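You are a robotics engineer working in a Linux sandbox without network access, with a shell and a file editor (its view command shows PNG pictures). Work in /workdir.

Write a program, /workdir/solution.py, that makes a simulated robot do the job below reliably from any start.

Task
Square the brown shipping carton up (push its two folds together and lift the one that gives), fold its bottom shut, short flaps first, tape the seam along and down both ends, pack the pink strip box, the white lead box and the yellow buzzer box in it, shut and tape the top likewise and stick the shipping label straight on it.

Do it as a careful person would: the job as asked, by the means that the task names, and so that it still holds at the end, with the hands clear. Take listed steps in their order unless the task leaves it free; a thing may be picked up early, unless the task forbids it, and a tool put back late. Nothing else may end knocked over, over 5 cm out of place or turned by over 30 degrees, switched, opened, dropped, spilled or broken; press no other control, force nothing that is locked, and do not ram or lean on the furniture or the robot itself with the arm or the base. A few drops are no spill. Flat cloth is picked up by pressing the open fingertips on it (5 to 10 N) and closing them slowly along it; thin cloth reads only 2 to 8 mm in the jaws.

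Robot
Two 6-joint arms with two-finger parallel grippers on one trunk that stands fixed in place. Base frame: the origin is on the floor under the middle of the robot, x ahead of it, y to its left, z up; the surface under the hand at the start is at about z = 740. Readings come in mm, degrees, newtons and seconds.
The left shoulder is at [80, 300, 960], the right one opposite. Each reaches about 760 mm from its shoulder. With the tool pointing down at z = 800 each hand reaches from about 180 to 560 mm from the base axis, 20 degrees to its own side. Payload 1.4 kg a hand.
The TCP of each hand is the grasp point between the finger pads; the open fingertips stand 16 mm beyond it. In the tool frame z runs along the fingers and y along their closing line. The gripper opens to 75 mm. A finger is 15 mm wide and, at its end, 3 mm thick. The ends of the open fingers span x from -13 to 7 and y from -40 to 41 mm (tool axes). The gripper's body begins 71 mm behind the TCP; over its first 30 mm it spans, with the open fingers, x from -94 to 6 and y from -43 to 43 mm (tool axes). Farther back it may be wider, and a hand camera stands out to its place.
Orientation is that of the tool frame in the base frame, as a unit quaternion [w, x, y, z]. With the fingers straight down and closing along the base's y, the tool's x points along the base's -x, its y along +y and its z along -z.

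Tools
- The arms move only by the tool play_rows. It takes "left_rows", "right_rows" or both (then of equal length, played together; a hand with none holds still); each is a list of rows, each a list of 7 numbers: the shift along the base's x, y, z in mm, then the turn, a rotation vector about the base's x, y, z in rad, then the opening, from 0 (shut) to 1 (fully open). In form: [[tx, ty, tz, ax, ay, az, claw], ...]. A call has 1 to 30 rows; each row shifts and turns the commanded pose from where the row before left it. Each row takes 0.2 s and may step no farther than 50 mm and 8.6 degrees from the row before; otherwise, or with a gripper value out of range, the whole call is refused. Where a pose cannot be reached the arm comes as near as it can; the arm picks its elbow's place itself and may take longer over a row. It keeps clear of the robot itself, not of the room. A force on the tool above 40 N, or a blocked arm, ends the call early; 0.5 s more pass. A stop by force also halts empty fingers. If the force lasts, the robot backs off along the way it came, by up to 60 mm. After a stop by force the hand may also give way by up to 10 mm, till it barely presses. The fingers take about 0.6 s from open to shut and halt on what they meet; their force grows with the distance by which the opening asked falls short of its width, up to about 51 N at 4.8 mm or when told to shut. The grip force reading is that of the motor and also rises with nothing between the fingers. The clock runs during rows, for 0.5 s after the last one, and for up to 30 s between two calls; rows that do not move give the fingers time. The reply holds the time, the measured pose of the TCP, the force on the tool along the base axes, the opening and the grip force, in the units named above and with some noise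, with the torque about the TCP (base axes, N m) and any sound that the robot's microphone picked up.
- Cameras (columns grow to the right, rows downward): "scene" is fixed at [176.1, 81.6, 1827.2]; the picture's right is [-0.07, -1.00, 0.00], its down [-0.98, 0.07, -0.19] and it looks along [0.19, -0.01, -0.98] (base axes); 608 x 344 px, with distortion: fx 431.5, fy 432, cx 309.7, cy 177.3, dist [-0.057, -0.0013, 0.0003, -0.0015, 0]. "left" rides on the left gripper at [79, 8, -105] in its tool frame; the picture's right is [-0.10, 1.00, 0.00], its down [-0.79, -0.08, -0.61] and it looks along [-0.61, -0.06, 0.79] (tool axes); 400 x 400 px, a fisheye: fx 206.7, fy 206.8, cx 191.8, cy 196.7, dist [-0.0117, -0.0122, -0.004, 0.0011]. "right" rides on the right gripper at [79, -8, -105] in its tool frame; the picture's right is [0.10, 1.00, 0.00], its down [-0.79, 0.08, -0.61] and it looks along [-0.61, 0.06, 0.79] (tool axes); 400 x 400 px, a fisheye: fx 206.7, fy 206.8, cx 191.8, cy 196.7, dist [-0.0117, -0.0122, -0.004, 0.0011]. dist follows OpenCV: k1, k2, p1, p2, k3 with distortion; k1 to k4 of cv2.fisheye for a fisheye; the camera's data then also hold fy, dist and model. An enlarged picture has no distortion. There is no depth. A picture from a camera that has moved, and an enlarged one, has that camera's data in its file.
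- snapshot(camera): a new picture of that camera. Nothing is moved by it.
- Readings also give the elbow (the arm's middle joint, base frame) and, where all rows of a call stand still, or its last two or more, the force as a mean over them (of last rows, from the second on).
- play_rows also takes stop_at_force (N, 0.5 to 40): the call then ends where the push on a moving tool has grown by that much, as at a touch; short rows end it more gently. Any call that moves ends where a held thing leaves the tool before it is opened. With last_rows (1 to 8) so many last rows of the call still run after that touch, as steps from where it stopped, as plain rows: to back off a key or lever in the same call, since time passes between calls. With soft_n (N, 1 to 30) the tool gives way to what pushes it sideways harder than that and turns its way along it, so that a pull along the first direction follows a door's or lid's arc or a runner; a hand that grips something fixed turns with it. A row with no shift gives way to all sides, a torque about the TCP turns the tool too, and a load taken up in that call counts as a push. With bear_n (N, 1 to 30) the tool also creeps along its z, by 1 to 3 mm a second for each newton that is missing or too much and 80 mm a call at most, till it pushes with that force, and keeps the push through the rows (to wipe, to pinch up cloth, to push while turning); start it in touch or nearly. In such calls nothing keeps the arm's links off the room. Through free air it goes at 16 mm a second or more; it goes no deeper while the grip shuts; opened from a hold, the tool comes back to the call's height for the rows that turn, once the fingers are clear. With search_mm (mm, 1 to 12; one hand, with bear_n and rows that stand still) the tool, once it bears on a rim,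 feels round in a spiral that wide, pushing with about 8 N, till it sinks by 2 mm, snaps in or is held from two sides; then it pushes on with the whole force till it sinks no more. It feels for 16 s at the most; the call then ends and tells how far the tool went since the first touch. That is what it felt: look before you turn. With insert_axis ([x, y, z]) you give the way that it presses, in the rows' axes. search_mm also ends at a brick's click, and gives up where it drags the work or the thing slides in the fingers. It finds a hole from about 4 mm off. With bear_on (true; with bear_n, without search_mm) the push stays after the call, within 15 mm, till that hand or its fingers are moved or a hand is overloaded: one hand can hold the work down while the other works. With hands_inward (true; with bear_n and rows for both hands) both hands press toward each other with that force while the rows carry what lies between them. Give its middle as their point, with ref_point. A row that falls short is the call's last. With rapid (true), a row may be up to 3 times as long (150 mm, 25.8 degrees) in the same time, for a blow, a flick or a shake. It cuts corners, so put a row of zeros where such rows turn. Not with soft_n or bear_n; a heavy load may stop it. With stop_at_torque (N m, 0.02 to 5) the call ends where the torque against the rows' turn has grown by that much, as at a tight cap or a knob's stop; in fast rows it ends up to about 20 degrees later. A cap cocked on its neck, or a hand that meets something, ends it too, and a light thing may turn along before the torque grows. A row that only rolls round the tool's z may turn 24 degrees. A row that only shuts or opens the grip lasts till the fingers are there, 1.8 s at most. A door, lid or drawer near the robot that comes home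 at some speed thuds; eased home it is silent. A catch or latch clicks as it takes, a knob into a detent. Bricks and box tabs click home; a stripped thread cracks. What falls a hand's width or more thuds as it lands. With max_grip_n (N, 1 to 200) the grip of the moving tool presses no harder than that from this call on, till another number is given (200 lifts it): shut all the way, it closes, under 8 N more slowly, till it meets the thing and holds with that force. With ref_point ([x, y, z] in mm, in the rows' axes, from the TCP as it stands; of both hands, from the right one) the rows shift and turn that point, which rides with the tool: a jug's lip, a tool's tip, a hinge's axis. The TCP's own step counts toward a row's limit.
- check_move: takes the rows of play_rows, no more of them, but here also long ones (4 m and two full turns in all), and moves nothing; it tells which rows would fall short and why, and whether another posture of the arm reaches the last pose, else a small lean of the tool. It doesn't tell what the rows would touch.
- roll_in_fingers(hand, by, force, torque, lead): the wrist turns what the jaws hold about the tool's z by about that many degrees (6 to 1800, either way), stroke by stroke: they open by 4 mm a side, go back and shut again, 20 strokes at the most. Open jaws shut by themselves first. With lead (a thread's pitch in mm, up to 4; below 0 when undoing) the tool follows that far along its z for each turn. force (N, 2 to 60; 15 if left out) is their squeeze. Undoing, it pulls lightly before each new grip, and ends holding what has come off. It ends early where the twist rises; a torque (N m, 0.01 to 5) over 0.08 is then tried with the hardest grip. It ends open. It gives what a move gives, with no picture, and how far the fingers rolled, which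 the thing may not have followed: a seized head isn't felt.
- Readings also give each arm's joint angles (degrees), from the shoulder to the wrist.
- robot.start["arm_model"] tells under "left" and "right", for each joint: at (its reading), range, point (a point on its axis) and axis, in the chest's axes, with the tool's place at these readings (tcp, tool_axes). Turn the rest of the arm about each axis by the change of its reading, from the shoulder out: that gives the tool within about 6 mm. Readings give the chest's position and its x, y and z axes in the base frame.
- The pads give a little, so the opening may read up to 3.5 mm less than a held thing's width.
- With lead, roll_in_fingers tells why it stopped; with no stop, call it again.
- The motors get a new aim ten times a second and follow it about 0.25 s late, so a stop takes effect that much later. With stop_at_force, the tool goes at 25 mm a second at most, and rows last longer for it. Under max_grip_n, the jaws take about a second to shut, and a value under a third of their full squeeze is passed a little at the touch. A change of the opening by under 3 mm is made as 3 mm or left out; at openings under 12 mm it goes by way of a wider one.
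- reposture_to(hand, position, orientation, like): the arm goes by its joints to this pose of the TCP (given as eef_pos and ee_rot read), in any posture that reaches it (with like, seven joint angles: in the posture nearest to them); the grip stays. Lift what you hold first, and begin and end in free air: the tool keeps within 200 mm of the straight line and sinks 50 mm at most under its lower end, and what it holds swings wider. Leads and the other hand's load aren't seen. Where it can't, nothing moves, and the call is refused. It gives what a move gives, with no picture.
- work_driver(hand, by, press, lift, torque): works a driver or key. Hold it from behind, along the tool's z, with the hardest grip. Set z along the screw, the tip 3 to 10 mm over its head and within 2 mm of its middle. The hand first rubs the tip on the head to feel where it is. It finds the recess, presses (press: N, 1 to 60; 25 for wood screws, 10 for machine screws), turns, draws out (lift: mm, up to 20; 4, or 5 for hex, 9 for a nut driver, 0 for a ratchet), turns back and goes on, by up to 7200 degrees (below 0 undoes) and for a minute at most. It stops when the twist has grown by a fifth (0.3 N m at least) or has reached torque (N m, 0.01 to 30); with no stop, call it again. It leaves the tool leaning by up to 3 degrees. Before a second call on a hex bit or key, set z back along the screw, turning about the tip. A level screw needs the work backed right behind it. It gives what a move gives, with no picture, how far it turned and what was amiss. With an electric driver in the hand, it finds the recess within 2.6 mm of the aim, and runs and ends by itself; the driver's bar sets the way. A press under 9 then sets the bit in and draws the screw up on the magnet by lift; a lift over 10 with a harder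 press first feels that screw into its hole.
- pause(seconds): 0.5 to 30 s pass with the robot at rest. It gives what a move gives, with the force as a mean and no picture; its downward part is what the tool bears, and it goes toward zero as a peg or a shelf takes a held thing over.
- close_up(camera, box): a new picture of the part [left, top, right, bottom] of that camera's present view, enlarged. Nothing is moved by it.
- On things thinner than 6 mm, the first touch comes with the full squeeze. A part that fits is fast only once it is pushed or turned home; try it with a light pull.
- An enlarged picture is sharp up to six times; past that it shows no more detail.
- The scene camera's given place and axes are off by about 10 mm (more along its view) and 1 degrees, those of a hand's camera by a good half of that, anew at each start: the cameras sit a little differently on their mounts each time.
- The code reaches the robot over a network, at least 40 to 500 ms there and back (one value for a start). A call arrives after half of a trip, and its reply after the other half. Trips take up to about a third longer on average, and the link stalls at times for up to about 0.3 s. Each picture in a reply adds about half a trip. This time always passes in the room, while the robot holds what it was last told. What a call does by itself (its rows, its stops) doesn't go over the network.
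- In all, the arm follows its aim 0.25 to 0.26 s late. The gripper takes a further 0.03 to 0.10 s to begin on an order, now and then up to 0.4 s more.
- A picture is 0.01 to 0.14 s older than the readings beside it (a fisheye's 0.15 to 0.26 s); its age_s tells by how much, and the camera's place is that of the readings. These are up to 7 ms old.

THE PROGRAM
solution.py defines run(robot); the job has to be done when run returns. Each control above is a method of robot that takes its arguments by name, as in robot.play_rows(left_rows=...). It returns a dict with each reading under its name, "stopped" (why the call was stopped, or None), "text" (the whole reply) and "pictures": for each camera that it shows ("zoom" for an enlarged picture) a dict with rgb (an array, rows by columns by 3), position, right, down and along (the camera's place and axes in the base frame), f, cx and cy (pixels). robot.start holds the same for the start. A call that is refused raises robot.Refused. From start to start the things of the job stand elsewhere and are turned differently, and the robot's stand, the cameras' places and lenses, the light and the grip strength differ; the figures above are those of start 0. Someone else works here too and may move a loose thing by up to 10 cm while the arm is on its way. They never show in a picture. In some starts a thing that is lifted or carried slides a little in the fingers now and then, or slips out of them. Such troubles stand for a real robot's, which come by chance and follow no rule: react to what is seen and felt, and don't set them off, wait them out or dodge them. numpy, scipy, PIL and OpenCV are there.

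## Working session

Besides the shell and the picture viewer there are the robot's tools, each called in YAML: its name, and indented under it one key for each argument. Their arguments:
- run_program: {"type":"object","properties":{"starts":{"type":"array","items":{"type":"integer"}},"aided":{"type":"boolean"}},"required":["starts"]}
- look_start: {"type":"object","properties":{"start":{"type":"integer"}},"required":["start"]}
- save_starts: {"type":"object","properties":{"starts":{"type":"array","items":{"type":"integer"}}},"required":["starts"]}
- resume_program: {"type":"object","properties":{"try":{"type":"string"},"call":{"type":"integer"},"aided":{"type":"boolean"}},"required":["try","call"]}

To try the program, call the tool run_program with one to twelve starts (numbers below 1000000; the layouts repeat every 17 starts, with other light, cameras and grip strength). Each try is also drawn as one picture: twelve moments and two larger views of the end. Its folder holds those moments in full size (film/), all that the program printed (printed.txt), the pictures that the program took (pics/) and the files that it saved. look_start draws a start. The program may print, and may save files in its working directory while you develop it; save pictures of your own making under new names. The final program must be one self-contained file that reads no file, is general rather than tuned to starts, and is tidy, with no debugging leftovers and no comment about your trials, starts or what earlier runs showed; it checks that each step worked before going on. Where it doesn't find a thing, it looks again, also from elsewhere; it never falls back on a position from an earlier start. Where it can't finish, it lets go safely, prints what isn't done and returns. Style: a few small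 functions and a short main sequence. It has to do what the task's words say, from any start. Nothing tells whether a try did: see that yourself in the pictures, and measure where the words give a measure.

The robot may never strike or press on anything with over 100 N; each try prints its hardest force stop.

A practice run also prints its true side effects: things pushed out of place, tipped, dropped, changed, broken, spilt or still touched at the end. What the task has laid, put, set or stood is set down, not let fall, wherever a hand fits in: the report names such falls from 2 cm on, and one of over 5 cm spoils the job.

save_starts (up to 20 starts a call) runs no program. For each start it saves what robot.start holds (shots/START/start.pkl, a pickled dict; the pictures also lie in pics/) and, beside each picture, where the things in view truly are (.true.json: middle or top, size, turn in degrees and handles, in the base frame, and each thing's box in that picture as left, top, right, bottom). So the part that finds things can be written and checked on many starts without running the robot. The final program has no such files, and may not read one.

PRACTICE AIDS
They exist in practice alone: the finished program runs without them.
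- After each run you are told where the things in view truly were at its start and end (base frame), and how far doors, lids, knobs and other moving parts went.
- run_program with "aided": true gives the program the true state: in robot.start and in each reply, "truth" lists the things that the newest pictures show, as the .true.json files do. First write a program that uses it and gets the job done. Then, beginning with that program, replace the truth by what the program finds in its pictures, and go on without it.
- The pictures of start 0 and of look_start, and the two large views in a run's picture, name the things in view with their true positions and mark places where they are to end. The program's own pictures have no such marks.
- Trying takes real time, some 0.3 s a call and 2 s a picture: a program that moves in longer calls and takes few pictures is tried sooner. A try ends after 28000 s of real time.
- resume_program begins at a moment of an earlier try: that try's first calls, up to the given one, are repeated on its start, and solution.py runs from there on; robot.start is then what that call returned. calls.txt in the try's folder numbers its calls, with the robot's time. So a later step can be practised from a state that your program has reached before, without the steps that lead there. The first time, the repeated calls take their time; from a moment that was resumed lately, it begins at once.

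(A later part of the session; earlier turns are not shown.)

```bash
cd /workdir; for f in sq stand fold2 e18 fold3 e32 e33 gun tape carry pack e34 e35 e36 e37; do echo "#### $f"; cat src/$f.py; done
```

```text
#### sq
def square0(rig):
    cal0(rig); L,R=rig.arms['left'],rig.arms['right']
    C=pose((392,86,740),turn(Z,-87)); u,v=C[:3,0],C[:3,1]
    P=lambda a,z:apply(C,(a,0,z))
    G=12
    l=lambda a,z,k=0.7:tool(P(a,z),-Z+k*u,x=-v); r=lambda a,z,k=0.58:tool(P(a,z),-Z-k*u,x=-v,point=TIP+(0,G/2+3,0))
    rig.move({'left':l(-122,60,0),'right':r(380,60)},claw={'left':0,'right':G/75})
    rig.move({'left':l(-122,3,0),'right':r(380,15)},speed=60); rig.settle('left','right')
    rig.move({'left':l(-25,0,0)},speed=30); rig.move({'left':l(-35,3,0)},speed=30)
    C=flat_frame(truth(rig)); u,v=C[:3,0],C[:3,1]
    rig.move({'left':l(-120,4),'right':r(272,12)},speed=60); rig.settle('left','right')
    rig.move({'left':l(-118,0),'right':r(268,5)},speed=30)
    rig.move({'left':l(-113,0),'right':r(258,5)},speed=30); status(rig,'touch')
    rig.move({'left':l(-113,0),'right':r(258,7)},push={'left':18*u-3*Z,'right':-18*u},speed=30)
    for th,F in ((7,18),(12,16),(18,13),(25,10),(45,7),(70,5),(86,4)):
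        a=np.radians(th); k=0.58+th/90*0.3
        rig.move({'left':l(-114,0),'right':r(110+150*np.cos(a),4+150*np.sin(a),k)},push={'left':F*u-3*Z,'right':-F*(u*np.cos(a*.4)+Z*np.sin(a*.3))},speed=40)
    ang(rig,'squared'); return C
#### stand
def stand0(rig,K,th,S,g=28,b=38,up=-50):
    L,R=rig.arms['left'],rig.arms['right']; u,v=K[:3,0],K[:3,1]
    B=K@pose(cparts(th)['c back wall'][1]); edge=apply(B,(up,-127.5,0)); far=apply(K,cparts(th)['c'][1]+(0,127.5,-2))
    gg,bb=np.radians([g,b]); f=v*np.cos(gg)-Z*np.sin(gg); n=v*np.sin(gg)+Z*np.cos(gg)
    Rt=axes(f*np.cos(bb)+u*np.sin(bb),x=-u)
    P=lambda tilt,off,deep=22:pose(apply(about(far,u,-tilt),edge)+f*deep+n*off,Rt)
    rig.move({'left':shifted(L.aim,-35*u+15*Z)},push={'left':0*Z}); rig.move({'left':shifted(L.aim,-10*u+60*Z)})
    rig.travel('left',shifted(P(0,8,-30),-25*u),60/75); rig.settle('left')
    rig.move({'left':[shifted(P(0,10,0),-12*u),P(0,22)]},speed=50); rig.settle('left'); status(rig,'under',['left']); ctruth(rig,'under')
    rig.move({'left':P(1,11)},claw={'left':26/75},speed=60); ctruth(rig,'26')
    goals={'left':[P(8,6),P(16,2),P(24,0)],'right':[shifted(R.aim,30*u+40*Z),shifted(R.aim,70*u+50*Z)]}
    if not rig.move(goals,claw={'left':0},push={'right':0*Z},speed=160): rig.move({h:p[-1] for h,p in goals.items()},claw={'left':0})
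    ctruth(rig,'0'); status(rig,'shut'); shot(rig,'shut',at=(380,0,880),size=200)
    rig.move({'right':shifted(R.aim,90*u-40*v-20*Z),'left':shifted(L.aim,25*Z)}); ctruth(rig,'free')
    A=L.aim; Bq=S@pose((up,77,77-22+8),axes((np.sin(bb),0,-np.cos(bb)),x=-X))
    rig.move({'left':[shifted(blend(A,Bq,s),Z*48*np.sin(np.pi*s)) for s in np.linspace(0,1,7)[1:]]}); rig.settle('left'); ctruth(rig,'hang'); status(rig,'hang',['left'])
def hold_back(rig,S,lift=0):
    t=lambda p:end_tool(S,1,p,40)
    rig.travel('right',t((105,77,100+lift)),50/75); rig.settle('right'); rig.move({'right':t((52,77,42+lift))},speed=60); rig.settle('right'); rig.grip({'right':0}); status(rig,'back',['right'])
#### fold2
def mouth(K,z=918):
    u=unit(K[:3,0]*(1,1,0)); u=u*np.sign(-u[1]); return pose((K[0,3],K[1,3],z),np.column_stack([u,np.cross(Z,u),Z]))
def end_tool(S,side,p,b,lean=0,finger=0):
    """Tool entering the mouth from one end, jaws across the seam, fingertips at p."""
    b=np.radians(b); R=turn(X,lean)@axes(vec(-side*np.sin(b),0,-np.cos(b)),x=vec(side,0,-1))
    return S@pose(vec(*p)-R@TIP-turn(X,lean)@Y*finger,R)
def both(f): return {h:f(-SIDE[h]) for h in SIDE}
SHORT=[(150,40,52,26,15,0),(105,40,52,26,15,4),(85,40,50,26,15,5),(70,38,44,28,15,4),(60,22,24,32,8,3),(56,8,-3,38,3,3),(60,0,-27,42,0,3)]
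def short(rig,h,S):
    s=-SIDE[h]; P=[end_tool(S,s,(s*u,w,z),b,lean) for u,w,z,b,lean,f in SHORT]
    F=[-f*(s*S[:3,0]*np.cos(a)+Z*np.sin(a)) for (*_,f),a in zip(SHORT,np.radians([0,0,10,35,65,90,105]))]
    rig.move({h:P[0]},{h:0},{h:0*Z}); rig.settle(h)
    rig.move({h:P[1:4]},push={h:F[1:4]},speed=20); ctruth(rig,'short')
    rig.move({h:P[4:]},push={h:F[4:]},speed=30); ctruth(rig,'short'); status(rig,'short',[h])
    rig.move({h:[end_tool(S,s,p,42) for p in ((s*75,0,25),(s*150,10,70))]},push={h:0*Z},speed=70); ctruth(rig,'short free')
def fork(rig,S):
    L,R=rig.arms['left'],rig.arms['right']; u=S[:3,0]; b=52
    t=lambda p:end_tool(S,1,p,b)
    rig.move({'right':[t((150,60,70)),t((125,70,45))]},{'right':50/75}); rig.settle('right')
    rig.move({'right':[t((70,72,32)),t((56,74,5))]},push={'right':[0*Z,-2*Z]},speed=50); rig.settle('right'); rig.grip({'right':12/75}); ctruth(rig,'fork')
    unpinch(rig,'left',S)
    rig.move({'left':[end_tool(S,-1,p,45) for p in ((-150,-20,70),(-65,-25,40),(-58,-25,0))]},{'left':0},{'left':[0*Z,0*Z,-2.5*Z]},speed=60); ctruth(rig,'pressed')
    P=R.aim; pivot=apply(S,(0,72,-2))
    rig.move({'right':[about(pivot,u,a)@P for a in (12,25)]},spin=12); rig.grip({'right':0})
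    rig.move({'right':[about(pivot,u,a)@P for a in (42,60)]},spin=12); ctruth(rig,'roll'); status(rig,'roll',['right'])
def back(rig,S):
    L,R=rig.arms['left'],rig.arms['right']; u=S[:3,0]; t=lambda p:end_tool(S,-1,p,30)
    rig.move({'left':[t((-70,-30,40)),t((-60,-15,65)),t((-50,27,55))]},push={'left':0*Z}); rig.settle('left')
    rig.move({'left':t((-50,25,34))},push={'left':-4*Z},speed=30); ctruth(rig,'touch'); status(rig,'touch')
    rig.grip({'right':14/75}); P=R.aim
    rig.move({'right':[shifted(P,-P[:3,2]*d+u*d*.2) for d in (30,95)],'left':[t((-50,24,28)),t((-50,22,6))]},push={'right':0*Z,'left':[-5*Z,-9*Z]},speed=40); ctruth(rig,'out'); status(rig,'out'); shot(rig,'out',at=(380,0,900),size=200)
def front(rig,S):
    L,R=rig.arms['left'],rig.arms['right']; u=S[:3,0]; t=lambda p:end_tool(S,1,p,66)
    rig.swing({'right':t((140,-77,72))},{'right':45/75}); rig.settle('right'); rig.move({'right':t((76,-77,46))},speed=60); rig.settle('right'); rig.grip({'right':0}); ctruth(rig,'pinch')
    P=R.aim; pivot=apply(S,(0,-77,0))
    rig.move({'right':[about(pivot,u,-a)@P for a in (10,20,30,40,50,58)]},push={'right':-2*Z},spin=10); ctruth(rig,'roll'); status(rig,'roll'); shot(rig,'roll',at=(380,0,900),size=200)
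def press(rig,S):
    L,R=rig.arms['left'],rig.arms['right']; u=S[:3,0]; t=lambda p:end_tool(S,-1,p,30)
    rig.move({'left':[t((-55,26,35)),t((-70,20,70))]},push={'left':0*Z}); ctruth(rig,'free')
    rig.move({'left':t((-72,0,66))},{'left':56/75}); rig.settle('left'); rig.move({'left':t((-72,0,38))},push={'left':-7*Z},speed=30); ctruth(rig,'touch'); status(rig,'touch')
    rig.grip({'right':20/75}); P=R.aim; Q=about(P[:3,3],u,14)@P
    rig.move({'right':[shifted(blend(P,Q,d/60),-P[:3,2]*d) for d in (30,60)],'left':[t((-72,0,34)),t((-72,0,28))]},push={'right':0*Z,'left':-8*Z},speed=40); ctruth(rig,'out')
    rig.move({'left':t((-72,0,7))},{'left':40/75},{'left':-12*Z},speed=30); ctruth(rig,'shut'); status(rig,'shut'); shot(rig,'shut',at=(380,0,900),size=200)
def pinch(rig,h,S,b=42):
    s=-SIDE[h]; t=lambda p:end_tool(S,s,p,b)
    rig.move({h:[t((s*150,40,80)),t((s*105,77,95))]},{h:60/75}); rig.settle(h); rig.move({h:t((s*52,77,42))},speed=60); rig.settle(h); rig.grip({h:0})
    rig.move({h:rig.arms[h].aim},push={h:-2*Z}); status(rig,'pinch',[h])
def unpinch(rig,h,S,b=42):
    s=-SIDE[h]; t=lambda p:end_tool(S,s,p,b)
    rig.grip({h:60/75}); rig.move({h:[t((s*85,77,70)),t((s*125,72,85)),t((s*160,50,80))]},push={h:0*Z})
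#### e18
def run(robot):
    rig,ex=begin(robot,'047_start0/ck_held'); L,R=rig.arms['left'],rig.arms['right']; S,th=ex['S'],ex['th']
    lt=lambda p:end_tool(S,-1,p,48,finger=38); u=S[:3,0]
    def wall(t,d=100,o=10,h=-20):
        t=np.radians(t); return (-110-d*np.cos(t)-o*np.sin(t),75-d*np.sin(t)+o*np.cos(t),h)
    rig.travel('left',lt(wall(th,o=60,h=40)),1)
    rig.move({'left':lt(wall(th,o=35))}); rig.settle('left')
    rig.move({'left':[lt(wall(t)) for t in np.linspace(th,122,12)],'right':shifted(R.aim,-9*Z)},push={'left':[3*u]*12},speed=60); ctruth(rig,'pushed')
    rig.move({'left':lt((-185,10,10))},push={'left':0*u},speed=70); ctruth(rig,'rest')
    short(rig,'left',S); save(rig,'short1',S=S)
    K,th,T=ctruth(rig,'later')
    if T['c left bottom flap']['now']<45: return
    pinch(rig,'left',S); unpinch(rig,'right',S); K,th,T=ctruth(rig,'handed'); S=mouth(K)
    short(rig,'right',S); K,th,T=ctruth(rig,'later'); S=mouth(K); save(rig,'short2',S=S)
    close_longs(rig,S); save(rig,'shut',S=S)
#### fold3
def flap_tool(S,a=0,r=54,u=88,b=69):
    """The left hand's fingers astride the far long flap, which is folded by a."""
    return about(apply(S,(0,77,0)),S[:3,0],a)@end_tool(S,-1,(-u,77,r),b)
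def take_flap(rig,S):
    rig.move({'left':[flap_tool(S,0,70,155),flap_tool(S,0,62,128)]},{'left':55/75},{'left':0*Z}); rig.settle('left')
    rig.move({'left':flap_tool(S)},speed=60); rig.settle('left'); rig.grip({'left':0}); status(rig,'pinch',['left'])
def bridge_tool(S,p,b=47,yaw=14):
    b=np.radians(b); R=turn(Z,yaw)@axes((-np.sin(b),0,-np.cos(b)),x=(-1,0,1)); return S@pose(vec(*p)-R@TIP,R)
def bridge(rig,S):
    L,R=rig.arms['left'],rig.arms['right']
    rig.travel('right',bridge_tool(S,(40,-30,100)),0); rig.move({'right':bridge_tool(S,(-50,-44,55))}); rig.settle('right')
    rig.move({'right':bridge_tool(S,(-52,-44,2))},push={'right':-4*Z},speed=40); ctruth(rig,'bridge'); status(rig,'bridge'); shot(rig,'bridge',at=(380,-30,900),size=200)
    rig.move({'left':[flap_tool(S,a) for a in (14,27,40)]},spin=14); ctruth(rig,'40'); status(rig,'40')
    rig.move({'right':[bridge_tool(S,(-40,-44,40)),bridge_tool(S,(20,-44,100))]},push={'right':0*Z})
    rig.move({'left':[flap_tool(S,a) for a in (52,62,69)]},spin=14); ctruth(rig,'76'); status(rig,'76'); save(rig,'rolled',S=S)
def arc(S,a,u=10,r=58):
    """The right hand's near fingertip on the near long flap, which is folded by a."""
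    a=np.radians(a); return end_tool(S,1,(u,-77+r*np.sin(a)-5*np.cos(a)+38,r*np.cos(a)+4*np.sin(a)),34)
def front(rig,S):
    L,R=rig.arms['left'],rig.arms['right']; t=lambda *p:end_tool(S,1,p,34)
    rig.travel('right',shifted(arc(S,-14),40*Z),1); rig.move({'right':arc(S,-14)}); rig.settle('right')
    rig.move({'right':[arc(S,a,r=55) for a in (0,15,30,45)]+[t(10,0,30)]},speed=35); rig.settle('right'); ctruth(rig,'front'); status(rig,'front')
    rig.move({'right':t(10,0,14)},{'right':60/75},{'right':-3*Z},speed=30); ctruth(rig,'cover'); status(rig,'cover')
    rig.grip({'left':16/75}); rig.move({'left':[flap_tool(S,70,58,112),flap_tool(S,70,62,150)]},speed=40); K,th,T=ctruth(rig,'out'); S=mouth(K)
    rig.move({'right':t(10,0,3)},{'right':50/75},{'right':-8*Z},speed=30); K,th,T=ctruth(rig,'shut'); status(rig,'shut'); S=mouth(K)
    l=lambda *p:end_tool(S,-1,p,34)
    rig.move({'left':[l(-150,10,70),l(-85,0,30)]},{'left':1}); rig.settle('left'); rig.move({'left':l(-85,0,3)},push={'left':-8*Z},speed=30)
    rig.move({'right':[t(20,0,30),t(80,0,70)]},push={'right':0*Z}); K,th,T=ctruth(rig,'left holds'); status(rig,'shut')
    shot(rig,'shut',at=(380,-30,900),size=200); save(rig,'shut',S=mouth(K))
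#### e32
def run(robot):
    rig,ex=begin(robot,'066_start0/ck_rolled'); S=ex['S']; L,R=rig.arms['left'],rig.arms['right']
    K,th,T=ctruth(rig); S=mouth(K); U=-25; t=lambda *p:end_tool(S,1,p,34)
    rig.travel('right',shifted(arc(S,-14,U,62),40*Z),1); rig.move({'right':arc(S,-14,U,62)}); rig.settle('right')
    for a in (-3,4,11,18,26,35,45,55,64):
        rig.firm({'right':[arc(S,a,U,62-a/8)],'left':[L.aim]},speed=40); K,th,T=ctruth(rig,'a%d'%a); log('      R',R.trim,R.at()[:3,3]-R.aim[:3,3],R.force,'L',L.trim,L.at()[:3,3]-L.aim[:3,3])
    shot(rig,'near',at=(380,-30,900),size=200); save(rig,'near',S=S)
#### e33
def run(robot):
    rig,ex=begin(robot,'083_start0/ck_near'); L,R=rig.arms['left'],rig.arms['right']
    K,th,T=ctruth(rig); S=mouth(K); t=lambda *p:end_tool(S,1,p,34)
    rig.relax('left','right'); rig.move({'right':t(-10,0,14),'left':L.aim},push={'right':-4*Z},speed=30); ctruth(rig,'cover')
    rig.grip({'left':16/75}); rig.move({'left':[flap_tool(S,70,58,112),flap_tool(S,70,62,150)]},speed=40); K,th,T=ctruth(rig,'out'); S=mouth(K)
    rig.move({'right':t(-10,0,3)},push={'right':-9*Z},speed=30); ctruth(rig,'shut')
    rig.move({'right':[t(0,0,40),t(40,0,75)]},push={'right':0*Z}); K,th,T=ctruth(rig,'sprung'); S=mouth(K)
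    S=slide(rig,S,SF((395,-70),142,918)); shot(rig,'turned',at=(400,-50,900),size=220); save(rig,'turned',S=S)
    rig.travel('left',natural('left',(330,330,900)))
    H=grip_b(); fetch_gun(rig,pose((542,-391,769),turn(Z,-10)),H); K,th,T=ctruth(rig); S=mouth(K)
    rig.travel('right',gun_at(apply(S,(155,0,-45)),-S[:3,0],25)@H); rig.settle('right'); H=true_h(rig,H)
    l=lambda *p:end_tool(S,-1,p,34)
    rig.travel('left',l(-80,0,65),1); rig.settle('left'); rig.move({'left':l(-80,0,3)},push={'left':-9*Z},speed=30); K,th,T=need(rig,'covered'); S=mouth(K); save(rig,'ready',S=S,H=H)
    stroke(rig,S,H)
    rig.travel('left',natural('left',(330,380,900)))
    rig.move({'right':shifted(R.aim,130*Z)})
    G2=pose((375,-400,769),turn(Z,58)); rig.travel('right',shifted(G2@H,70*Z)); put_gun(rig,G2,H); g=gunlog(rig,H,'put','right'); G2=pose(g['centre'],turn(Z,g['yaw'])); rig.blocks['gun']=(G2,(160,70,32))
    K,th,T=ctruth(rig); S=mouth(K); rig.travel('left',end_tool(S,-1,(-140,0,25),25),1); shot(rig,'left','left'); shot(rig,'end',at=(380,0,900),size=220); save(rig,'taped',S=S,G=G2)
#### gun
ROLLER=vec(141.5,-50.5,0)
GRIP_A=tool((-58,-17,-6),(np.sin(.44),0,-np.cos(.44)),x=-X,point=np.zeros(3))
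GRIP_B=tool((-38,-17,-5),-Z,x=X,point=np.zeros(3))
GUN_BALLS=[(-135,-17,0,22),(-95,-17,0,22),(-50,-17,0,25),(36,8,0,62),(100,-30,0,36),(138,-48,0,32)]
def carry_gun(arm,H):
    I=inv(H); arm.weight,arm.weight_at,arm.point=4.7,apply(I,(20,-5,0)),apply(I,ROLLER); arm.held=[(*apply(I,b[:3]),b[3]) for b in GUN_BALLS]
def drop_load(arm): arm.weight,arm.point,arm.held=0.0,TIP,()
def gun_at(p,s,a):
    """Gun frame with the roller's middle at p, travel s, lean a."""
    a=np.radians(a); xg=-np.cos(a)*Z+np.sin(a)*s; yg=-np.sin(a)*Z-np.cos(a)*s
    R=np.column_stack([xg,yg,np.cross(xg,yg)]); return pose(p-R@ROLLER,R)
def gunlog(rig,H,tag,cam='scene'):
    T=truth(rig,cam,False); g=T.get('red tape gun'); R=rig.arms['right']; G=R.at()@inv(H)
    log(tag,'gun',g and (g['centre'],g['yaw'],g['tilt']),'mine',G[:3,3],'roller',apply(G,ROLLER),'err',apply(R.at(),R.point)-apply(R.aim,R.point),'F',R.force,[(n,{k:v for k,v in t.items() if k not in('name','box')}) for n,t in T.items() if 'tape' in n and 'gun' not in n],[l for l in rig.reply['text'].split('\n') if 'sound' in l or 'hear' in l]); return g
def pick_gun(rig,G,H):
    R=rig.arms['right']; rig.travel('right',shifted(G@H,75*Z),0.75); rig.settle('right'); rig.move({'right':G@H},speed=60); rig.settle('right'); rig.grip({'right':0}); carry_gun(R,H)
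    rig.move({'right':shifted(G@H,40*Z)},speed=50)
def put_gun(rig,G,H):
    R=rig.arms['right']; rig.move({'right':shifted(G@H,25*Z)},speed=80); rig.settle('right'); rig.move({'right':shifted(G@H,-2*Z)},speed=30); drop_load(R); rig.move({'right':G@H}); rig.grip({'right':.75}); rig.move({'right':shifted(G@H,75*Z)})
#### tape
class Abort(Exception): pass
def need(rig,tag,least=80,face='bottom'):
    K,th,T=ctruth(rig,tag)
    if any(t['now']<least for n,t in T.items() if n in ('c front %s flap'%face,'c back %s flap'%face)): shot(rig,'abort',at=(400,-50,900),size=220); raise Abort(tag)
    return K,th,T
def natural(h,p,tilt=25,roll=0):
    out=unit((np.asarray(p,float)-arm_base(h))*(1,1,0)); a=np.radians(tilt)
    return tool(p,out*np.sin(a)-Z*np.cos(a),x=turn(out*np.sin(a)-Z*np.cos(a),roll)@(-out-Z))
def SF(c,psi,z): return pose((*c,z),turn(Z,psi-180))
def grip_b(b=15,hx=-42):
    b=np.radians(b); return tool((hx,-17,-5),(np.sin(b),0,-np.cos(b)),x=X,point=np.zeros(3))
def true_h(rig,H):
    R=rig.arms['right']; g=gunlog(rig,H,'true'); G=R.at()@inv(H); G[:3,3]=g['centre']; H=inv(G)@R.at(); carry_gun(R,H); return H
def aimed(p,az,tilt,roll=0):
    d=turn(Z,az)@vec(np.sin(np.radians(tilt)),0,-np.cos(np.radians(tilt))); return tool(p,d,x=turn(d,roll)@-Z)
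def heard(rig): return [l for l in rig.reply['text'].split('\n') if 'hear' in l]
def far_down(rig,S,a=69):
    t=lambda *p:end_tool(S,1,p,30)
    rig.travel('right',t(72,32,60),0); rig.settle('right'); rig.move({'right':t(72,32,19)},push={'right':-2*Z},speed=40); ctruth(rig,'touch')
    rig.grip({'left':16/75}); rig.move({'left':[flap_tool(S,a+1,58,112),flap_tool(S,a+1,62,150)]},speed=40); K,th,T=ctruth(rig,'out'); S=mouth(K)
    rig.move({'right':t(72,34,3)},push={'right':-6*Z},speed=30); K,th,T=ctruth(rig,'far down'); status(rig,'far down',['right']); return mouth(K)
def near_down(rig,S,u=-72,r=56):
    t=lambda *p:end_tool(S,-1,p,34)
    def arc(a):
        a=np.radians(a); return t(u,-77+r*np.sin(a)-5*np.cos(a)+38,r*np.cos(a)+4*np.sin(a))
    rig.travel('left',shifted(arc(-16),45*Z),1); rig.move({'left':arc(-16)}); rig.settle('left')
    rig.move({'left':[arc(a) for a in (0,15,30,45)]+[t(u,0,30)]},speed=40); rig.settle('left'); ctruth(rig,'near')
    rig.move({'left':t(u,0,3)},push={'left':-7*Z},speed=30); K,th,T=need(rig,'shut'); status(rig,'shut',['left']); return mouth(K)
def cover(rig,h,S):
    s=-SIDE[h]; t=lambda *p:end_tool(S,s,p,34)
    rig.travel(h,t(s*85,0,35),1); rig.settle(h); rig.move({h:t(s*85,0,3)},push={h:-6*Z},speed=30)
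def lift(rig,h,by=45): rig.move({h:shifted(rig.arms[h].aim,by*Z)},push={h:0*Z})
def swivel(rig,h,S,by):
    s=-SIDE[h]; o='left' if h=='right' else 'right'; held=inv(S)@rig.arms[o].aim
    t=lambda F,w,z:aimed(apply(F,(s*92,-s*w,z)),-75 if h=='left' else 50,35 if h=='left' else 25)
    rig.travel(h,t(S,115,30),0); rig.move({h:t(S,110,-22)}); rig.settle(h); rig.move({h:t(S,88,-22)},speed=50)
    pivot=apply(S,(-s*112,0,0)); Fs=[about(pivot,Z,k)@S for k in np.linspace(0,by,5)[1:]]
    rig.move({h:[t(F,86,-22) for F in Fs],o:[F@held if o=='left' else pose(apply(F@held,TIP)-(S@held)[:3,:3]@TIP,(S@held)[:3,:3]) for F in Fs]},push={h:[2.5*s*F[:3,1] for F in Fs]},speed=45,spin=15); F=Fs[-1]
    rig.move({h:[t(F,108,-18),t(F,112,40)]},push={h:0*Z})
    K,th,T=ctruth(rig,'swivel'); log('plan',F[:3,3],np.degrees(np.arctan2(F[1,0],F[0,0])),'holder in S',apply(inv(mouth(K)),apply(rig.arms[o].at(),TIP))); return mouth(K)
def fetch_gun(rig,G,H):
    pick_gun(rig,G,GRIP_A)
    G2=pose((375,-400,769),turn(Z,58)); rig.move({'right':[shifted(blend(G,G2,s)@GRIP_A,40*Z) for s in (.25,.5,.75,1)]}); put_gun(rig,G2,GRIP_A); g=gunlog(rig,GRIP_A,'put','right')
    G2=pose(g['centre'],turn(Z,g['yaw'])); rig.blocks['gun']=(G2,(160,70,32))
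    pick_gun(rig,G2,H); del rig.blocks['gun']; gunlog(rig,H,'B','right'); rig.move({'right':shifted(rig.arms['right'].aim,100*Z)})
def roll(rig,S,H,tag,way,n=None,F=5,**k):
    R=rig.arms['right']; u=S[:3,0]
    for uu,h,a in way:
        rig.firm({'right':[gun_at(apply(S,(uu,0,h)),-u,a)@H]},push={'right':0*Z if n is None else -F*n},bearing={} if n is None else {'right':n},**k)
        log(tag,(uu,h),'roller',apply(inv(S),apply(R.at(),R.point)),'F',S[:3,:3].T@R.force,'trim',R.trim,heard(rig))
def side_hold(S,*p): return aimed(apply(S,p),-100,55,-60)
def stroke(rig,S,H,F=5):
    L,R=rig.arms['left'],rig.arms['right']; u=S[:3,0]
    rig.move({'right':gun_at(apply(S,(140,0,-52)),-u,25)@H}); rig.settle('right')
    roll(rig,S,H,'up',[(126,-52,25),(126,-34,25),(126,-16,25)],u,F,speed=25); ctruth(rig)
    roll(rig,S,H,'corner',[(132,-4,25),(132,22,24),(112,26,23),(96,24,22),(94,20,22)],speed=40)
    roll(rig,S,H,'top',[(92,14,22),(65,14,21),(35,14,20),(5,14,18)],Z,F,speed=35); ctruth(rig); save(rig,'half',S=S,H=H)
    rig.move({'left':[shifted(L.aim,25*Z),shifted(L.aim,35*Z+70*S[:3,1]),side_hold(S,-50,135,25)]},{'left':0},push={'left':0*Z}); ctruth(rig,'left off')
    roll(rig,S,H,'end',[(-25,14,6),(-60,14,-10),(-92,14,-25)],Z,F,speed=35); ctruth(rig)
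    rig.move({'left':[side_hold(S,10,100,25),side_hold(S,40,50,25)]}); rig.move({'left':side_hold(S,40,50,0)},push={'left':-12*Z},speed=40); status(rig,'hold',['left']); save(rig,'hold',S=S,H=H)
    finish(rig,S,H,F)
def finish(rig,S,H,F=5):
    u=S[:3,0]
    roll(rig,S,H,'edge',[(-104,14,-30)],Z,F,speed=35)
    roll(rig,S,H,'corner',[(-120,22,-38),(-138,16,-48),(-138,-16,-55),(-134,-22,-55)],speed=40); ctruth(rig)
    roll(rig,S,H,'down',[(-126,-22,-55),(-126,-40,-55),(-126,-56,-55)],-u,F,speed=25); ctruth(rig); shot(rig,'down',at=(380,0,900),size=220)
    roll(rig,S,H,'tilt',[(-132,-58,-28)],-u,.6*F,spin=14); rig.relax('right'); roll(rig,S,H,'pull',[(-160,-72,-25)],speed=30); ctruth(rig)
    rig.move({'left':[side_hold(S,40,55,30),side_hold(S,-30,130,30)]},push={'left':0*Z})
#### carry
def psi_of(S): return np.degrees(np.arctan2(-S[1,0],-S[0,0]))
def clamp_tool(h,S,out=0,z=-35):
    s=-SIDE[h]; p=apply(S,(s*(116+out),0,z)); return aimed(p,90,55,105) if h=='right' else aimed(p,-75,58,30)
def level(K): S=mouth(K); S[2,3]=K[2,3]; return S
def slide(rig,S,goal,F=7,th=90):
    skew=pose(R=turn(Z,th-90)); S=S@skew; goal=goal@skew
    a,b=np.linalg.solve(np.column_stack([S[:2,0],goal[:2,0]]),goal[:2,3]-S[:2,3]); log('slide',a,b)
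    for h in SIDE: rig.travel(h,clamp_tool(h,S,35,-10),0)
    rig.move({h:clamp_tool(h,S,14) for h in SIDE}); rig.settle(*SIDE)
    rig.move({h:clamp_tool(h,S) for h in SIDE},push={h:SIDE[h]*F*S[:3,0] for h in SIDE},speed=30); ctruth(rig,'clamped')
    A,B=shifted(S,a*S[:3,0]),shifted(goal,-b*goal[:3,0]); Fs=[blend(A,B,k) for k in np.linspace(0,1,7)]+[goal]
    rig.move({h:[clamp_tool(h,G) for G in Fs] for h in SIDE},push={h:[SIDE[h]*F*G[:3,0] for G in Fs] for h in SIDE},speed=60); ctruth(rig,'slid'); status(rig,'slid')
    rig.move({h:[clamp_tool(h,goal,15),clamp_tool(h,goal,40,0)] for h in SIDE},push={h:0*Z for h in SIDE},speed=60)
    K,th,T=ctruth(rig,'free'); log('plan',goal[:3,3],psi_of(goal)-180); return mouth(K,S[2,3])
def flip_tool(h,K,ph,out=0,p=(0,0),beta=14):
    s=-SIDE[h]; b=np.radians(beta); R=turn(X,ph)@axes((-s*np.cos(b),np.sin(b),0),x=Y); return K@pose(vec(s*(114+out),*p)-R@TIP,R)
def tip_over(rig,c,to,F=10,p=(-25,8)):
    A=SF(c,90,866.5); t=lambda h,G,o=0:flip_tool(h,G,-33,o,p)
    for h in SIDE: rig.travel(h,t(h,A,30),55/75)
    rig.move({h:t(h,A,12) for h in SIDE}); rig.settle(*SIDE)
    rig.move({h:t(h,A) for h in SIDE},push={h:SIDE[h]*F*A[:3,0] for h in SIDE},speed=30); ctruth(rig,'clamped'); status(rig,'clamped')
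    B=SF(to,90,0); Ks=[]
    for a,z in ((0,882),(15,898),(30,903),(45,898),(60,880),(72,855),(80,835),(82,819)):
        G=blend(A,B,a/82); G[2,3]=z; Ks.append(G@pose(R=turn(X,-a)))
    for part in (Ks[:4],Ks[4:7],Ks[7:]):
        rig.move({h:[t(h,G) for G in part] for h in SIDE},speed=60); ctruth(rig,'tipping'); log('plan',part[-1][:3,3])
    rig.move({h:[t(h,Ks[-1],12),shifted(t(h,Ks[-1],25),20*Z)] for h in SIDE},push={h:0*Z for h in SIDE},speed=60)
    return ctruth(rig,'free')
def stand_up(rig,K,S,g=28,b=38,up=-50):
    """K: lying frame, u to the right, v away from the robot."""
    L=rig.arms['left']; u,v=K[:3,0],K[:3,1]; edge=apply(K,(up,-127.5,77)); far=apply(K,(0,52.5,-79))
    gg,bb=np.radians([g,b]); f=v*np.cos(gg)-Z*np.sin(gg); n=v*np.sin(gg)+Z*np.cos(gg); Rt=axes(f*np.cos(bb)+u*np.sin(bb),x=-u)
    P=lambda tilt,off,deep=22:pose(apply(about(far,u,-tilt),edge)+f*deep+n*off,Rt)
    rig.travel('left',shifted(P(0,8,-30),-25*u),60/75); rig.settle('left')
    rig.move({'left':[shifted(P(0,10,0),-12*u),P(0,22)]},speed=50); rig.settle('left'); status(rig,'under',['left']); ctruth(rig,'under')
    rig.move({'left':P(1,11)},claw={'left':26/75},speed=60); ctruth(rig,'26')
    rig.move({'left':[P(8,6),P(16,2),P(24,0)]},claw={'left':0},speed=160); ctruth(rig,'0'); status(rig,'shut',['left'])
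    A=L.aim; Bq=S@pose((up,77,77-22+8),axes((np.sin(bb),0,-np.cos(bb)),x=-X))
    rig.move({'left':[shifted(blend(A,Bq,s),Z*40*np.sin(np.pi*s)) for s in np.linspace(0,1,7)[1:]]}); rig.settle('left'); ctruth(rig,'hang'); status(rig,'hang',['left'])
    rig.move({'left':shifted(Bq,-10*Z)},speed=30); rig.grip({'left':.7}); rig.move({'left':shifted(Bq,-50*Bq[:3,2])}); return ctruth(rig,'stood')
#### pack
BOXES={'pink':vec(115,52,36),'white':vec(105,55,38),'yellow':vec(80,54,34)}
SLOTS={'white':(-49,30,29,10),'yellow':(57,30,-22,-18),'pink':(0,-31,0,-2)}
def box_grip(size,off,tilt,deep=19):
    g=np.radians(tilt); return tool((-off,0,size[2]/2-deep),(np.sin(g),0,-np.cos(g)),x=X)
def pack(rig,S,name):
    L=rig.arms['left']; size=BOXES[name]; su,sw,off,tilt=SLOTS[name]; H=box_grip(size,off,tilt)
    T=truth(rig,'scene',False); T.update(truth(rig,'left',False)); key=next(k for k in T if k.startswith(name)); t=T[key]
    B=max((pose(t['centre'],turn(Z,t['yaw']+a)) for a in (0,180)),key=lambda B:min(L.margin(B@H),L.margin(shifted(B@H,80*Z)))); log(name,'margin',L.margin(B@H))
    rig.travel('left',shifted(B@H,55*Z),1); rig.move({'left':shifted(B@H,27*Z)},speed=60); rig.settle('left'); rig.move({'left':B@H},speed=40); rig.settle('left'); rig.grip({'left':0},max_grip_n=25); status(rig,'grip',['left']); rig.blocks.pop(key,None)
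    L.held=[(*apply(inv(H),(x,0,0)),33) for x in np.linspace(-1,1,3)*(size[0]/2-25)]; L.weight,L.weight_at=1.5,inv(H)[:3,3]
    rig.move({'left':shifted(B@H,60*Z)}); status(rig,'lift',['left'])
    G=S@pose((su,sw,-95+size[2]/2),turn(Z,180))@H
    def up(z,w=0,g=tilt):
        T=shifted(G,z*Z-w*S[:3,1]*np.sign(sw)); return about(T[:3,3],S[:3,1],g-tilt)@T
    rig.travel('left',up(190,22,min(tilt,-6))); rig.settle('left'); status(rig,'over',['left'])
    for z,w,g in ((130,20,min(tilt,0)),(85,10,tilt),(48,0,tilt),(20,0,tilt),(-2,0,tilt)):
        rig.move({'left':up(z,w,g)},speed=70)
        if z>0: rig.settle('left')
        status(rig,'z%d'%z,['left']); K,th,T=ctruth(rig)
    shot(rig,name,at=(380,100,850),size=180)
    L.held,L.weight=(),0; rig.move({'left':up(0)}); rig.grip({'left':(size[1]+12)/75},max_grip_n=200); rig.move({'left':[up(35),up(85,10),up(130,20,min(tilt,0)),up(170,22,min(tilt,-6))]}); T=truth(rig,'left',False); log(name,apply(inv(S),T[key]['centre']),T[key]['yaw'],T[key].get('tilt')); ctruth(rig)
#### e34
def run(robot):
    rig,ex=begin(robot,'084_start0/ck_ready'); L,R=rig.arms['left'],rig.arms['right']; S,H=ex['S'],ex['H']; ctruth(rig)
    stroke(rig,S,H)
    rig.travel('left',natural('left',(330,380,900)))
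    rig.move({'right':shifted(R.aim,130*Z)})
    G2=pose((375,-400,769),turn(Z,58)); rig.travel('right',shifted(G2@H,70*Z)); put_gun(rig,G2,H); g=gunlog(rig,H,'put','right'); G2=pose(g['centre'],turn(Z,g['yaw'])); rig.blocks['gun']=(G2,(160,70,32))
    K,th,T=ctruth(rig); S=mouth(K); rig.travel('left',end_tool(S,-1,(-140,0,25),25),1); shot(rig,'left','left'); shot(rig,'end',at=(380,0,900),size=220); save(rig,'taped',S=S,G=G2)
#### e35
def run(robot):
    rig,ex=begin(robot,'085_start0/ck_taped'); L,R=rig.arms['left'],rig.arms['right']; rig.blocks['gun']=(ex['G'],(160,70,32))
    note0=note; globals()['note']=lambda rig,K,th,T:(note0(rig,K,th,T),rig.blocks.update(carton=(K@pose((0,38,0)),(114,91,79))))
    K,th,T=ctruth(rig); rig.move({'left':shifted(L.aim,40*Z)})
    S=slide(rig,mouth(K),SF((430,0),90+(90-th)/2,918),th=th); K,th,T=ctruth(rig); save(rig,'back')
    K,th,T=tip_over(rig,K[:2,3],(420,0)); shot(rig,'side',at=(380,0,850),size=220); save(rig,'side')
    if abs(K[2,1])>.2: return
    rig.travel('right',natural('right',(330,-300,900)))
    K,th,T=stand_up(rig,level(K),SF((385,-30),90,843)); shot(rig,'up',at=(380,0,850),size=220); save(rig,'upright',G=ex['G'])
#### e36
def level(K): S=mouth(K); S[2,3]=K[2,3]; return S
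def ft(h,K,beta,roll,out=0,p=(0,5)):
    s=-SIDE[h]; b=np.radians(beta); R=turn(X,-80)@axes((-s*np.cos(b),np.sin(b),0),x=Y)@turn(Z,roll*s); return K@pose(vec(s*(116+out),*p)-R@TIP,R)
def run(robot):
    rig,ex=begin(robot,'086_start0/ck_upright'); L,R=rig.arms['left'],rig.arms['right']
    for beta,roll,F,claw in ((35,180,7,.8),(40,135,7,0),(22,90,7,0),(35,90,7,0),(45,180,7,0)):
        K,th,T=ctruth(rig,say=False); A=level(K); A[:3,:3]=SF((0,0),90,0)[:3,:3]; t=lambda h,G,o=0:ft(h,G,beta,roll,o); log('TEST',beta,roll,F,[joints_for(h,t(h,A)) for h in SIDE])
        rig.swing({h:t(h,A,45) for h in SIDE},{h:claw for h in SIDE}); rig.move({h:t(h,A,14) for h in SIDE}); rig.settle(*SIDE)
        rig.move({h:t(h,A) for h in SIDE},push={h:SIDE[h]*F*A[:3,0] for h in SIDE},speed=30)
        for dz in (20,0):
            rig.move({h:t(h,shifted(A,dz*Z)) for h in SIDE},speed=30); K,th,T=ctruth(rig,'dz %d'%dz)
        rig.move({h:t(h,A,45) for h in SIDE},push={h:0*Z for h in SIDE},speed=40)
#### e37
def run(robot):
    rig,ex=begin(robot,'089_start0/ck_side'); L,R=rig.arms['left'],rig.arms['right']; G=pose((394,-400,769),turn(Z,60)); rig.blocks['gun']=(G,(160,70,32))
    note0=note; globals()['note']=lambda rig,K,th,T:(note0(rig,K,th,T),rig.blocks.update(carton=(K@pose((0,38,0)),(114,91,79))))
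    K,th,T=ctruth(rig); rig.travel('right',natural('right',(330,-300,900)))
    K,th,T=stand_up(rig,level(K),SF((375,100),90,843)); save(rig,'upright',G=G)
    for name in ('white','yellow','pink'):
        K,th,T=ctruth(rig); pack(rig,mouth(K,843),name)
    rig.travel('left',natural('left',(330,330,900))); shot(rig,'packed',at=(380,100,850),size=180); save(rig,'packed',G=G)
```

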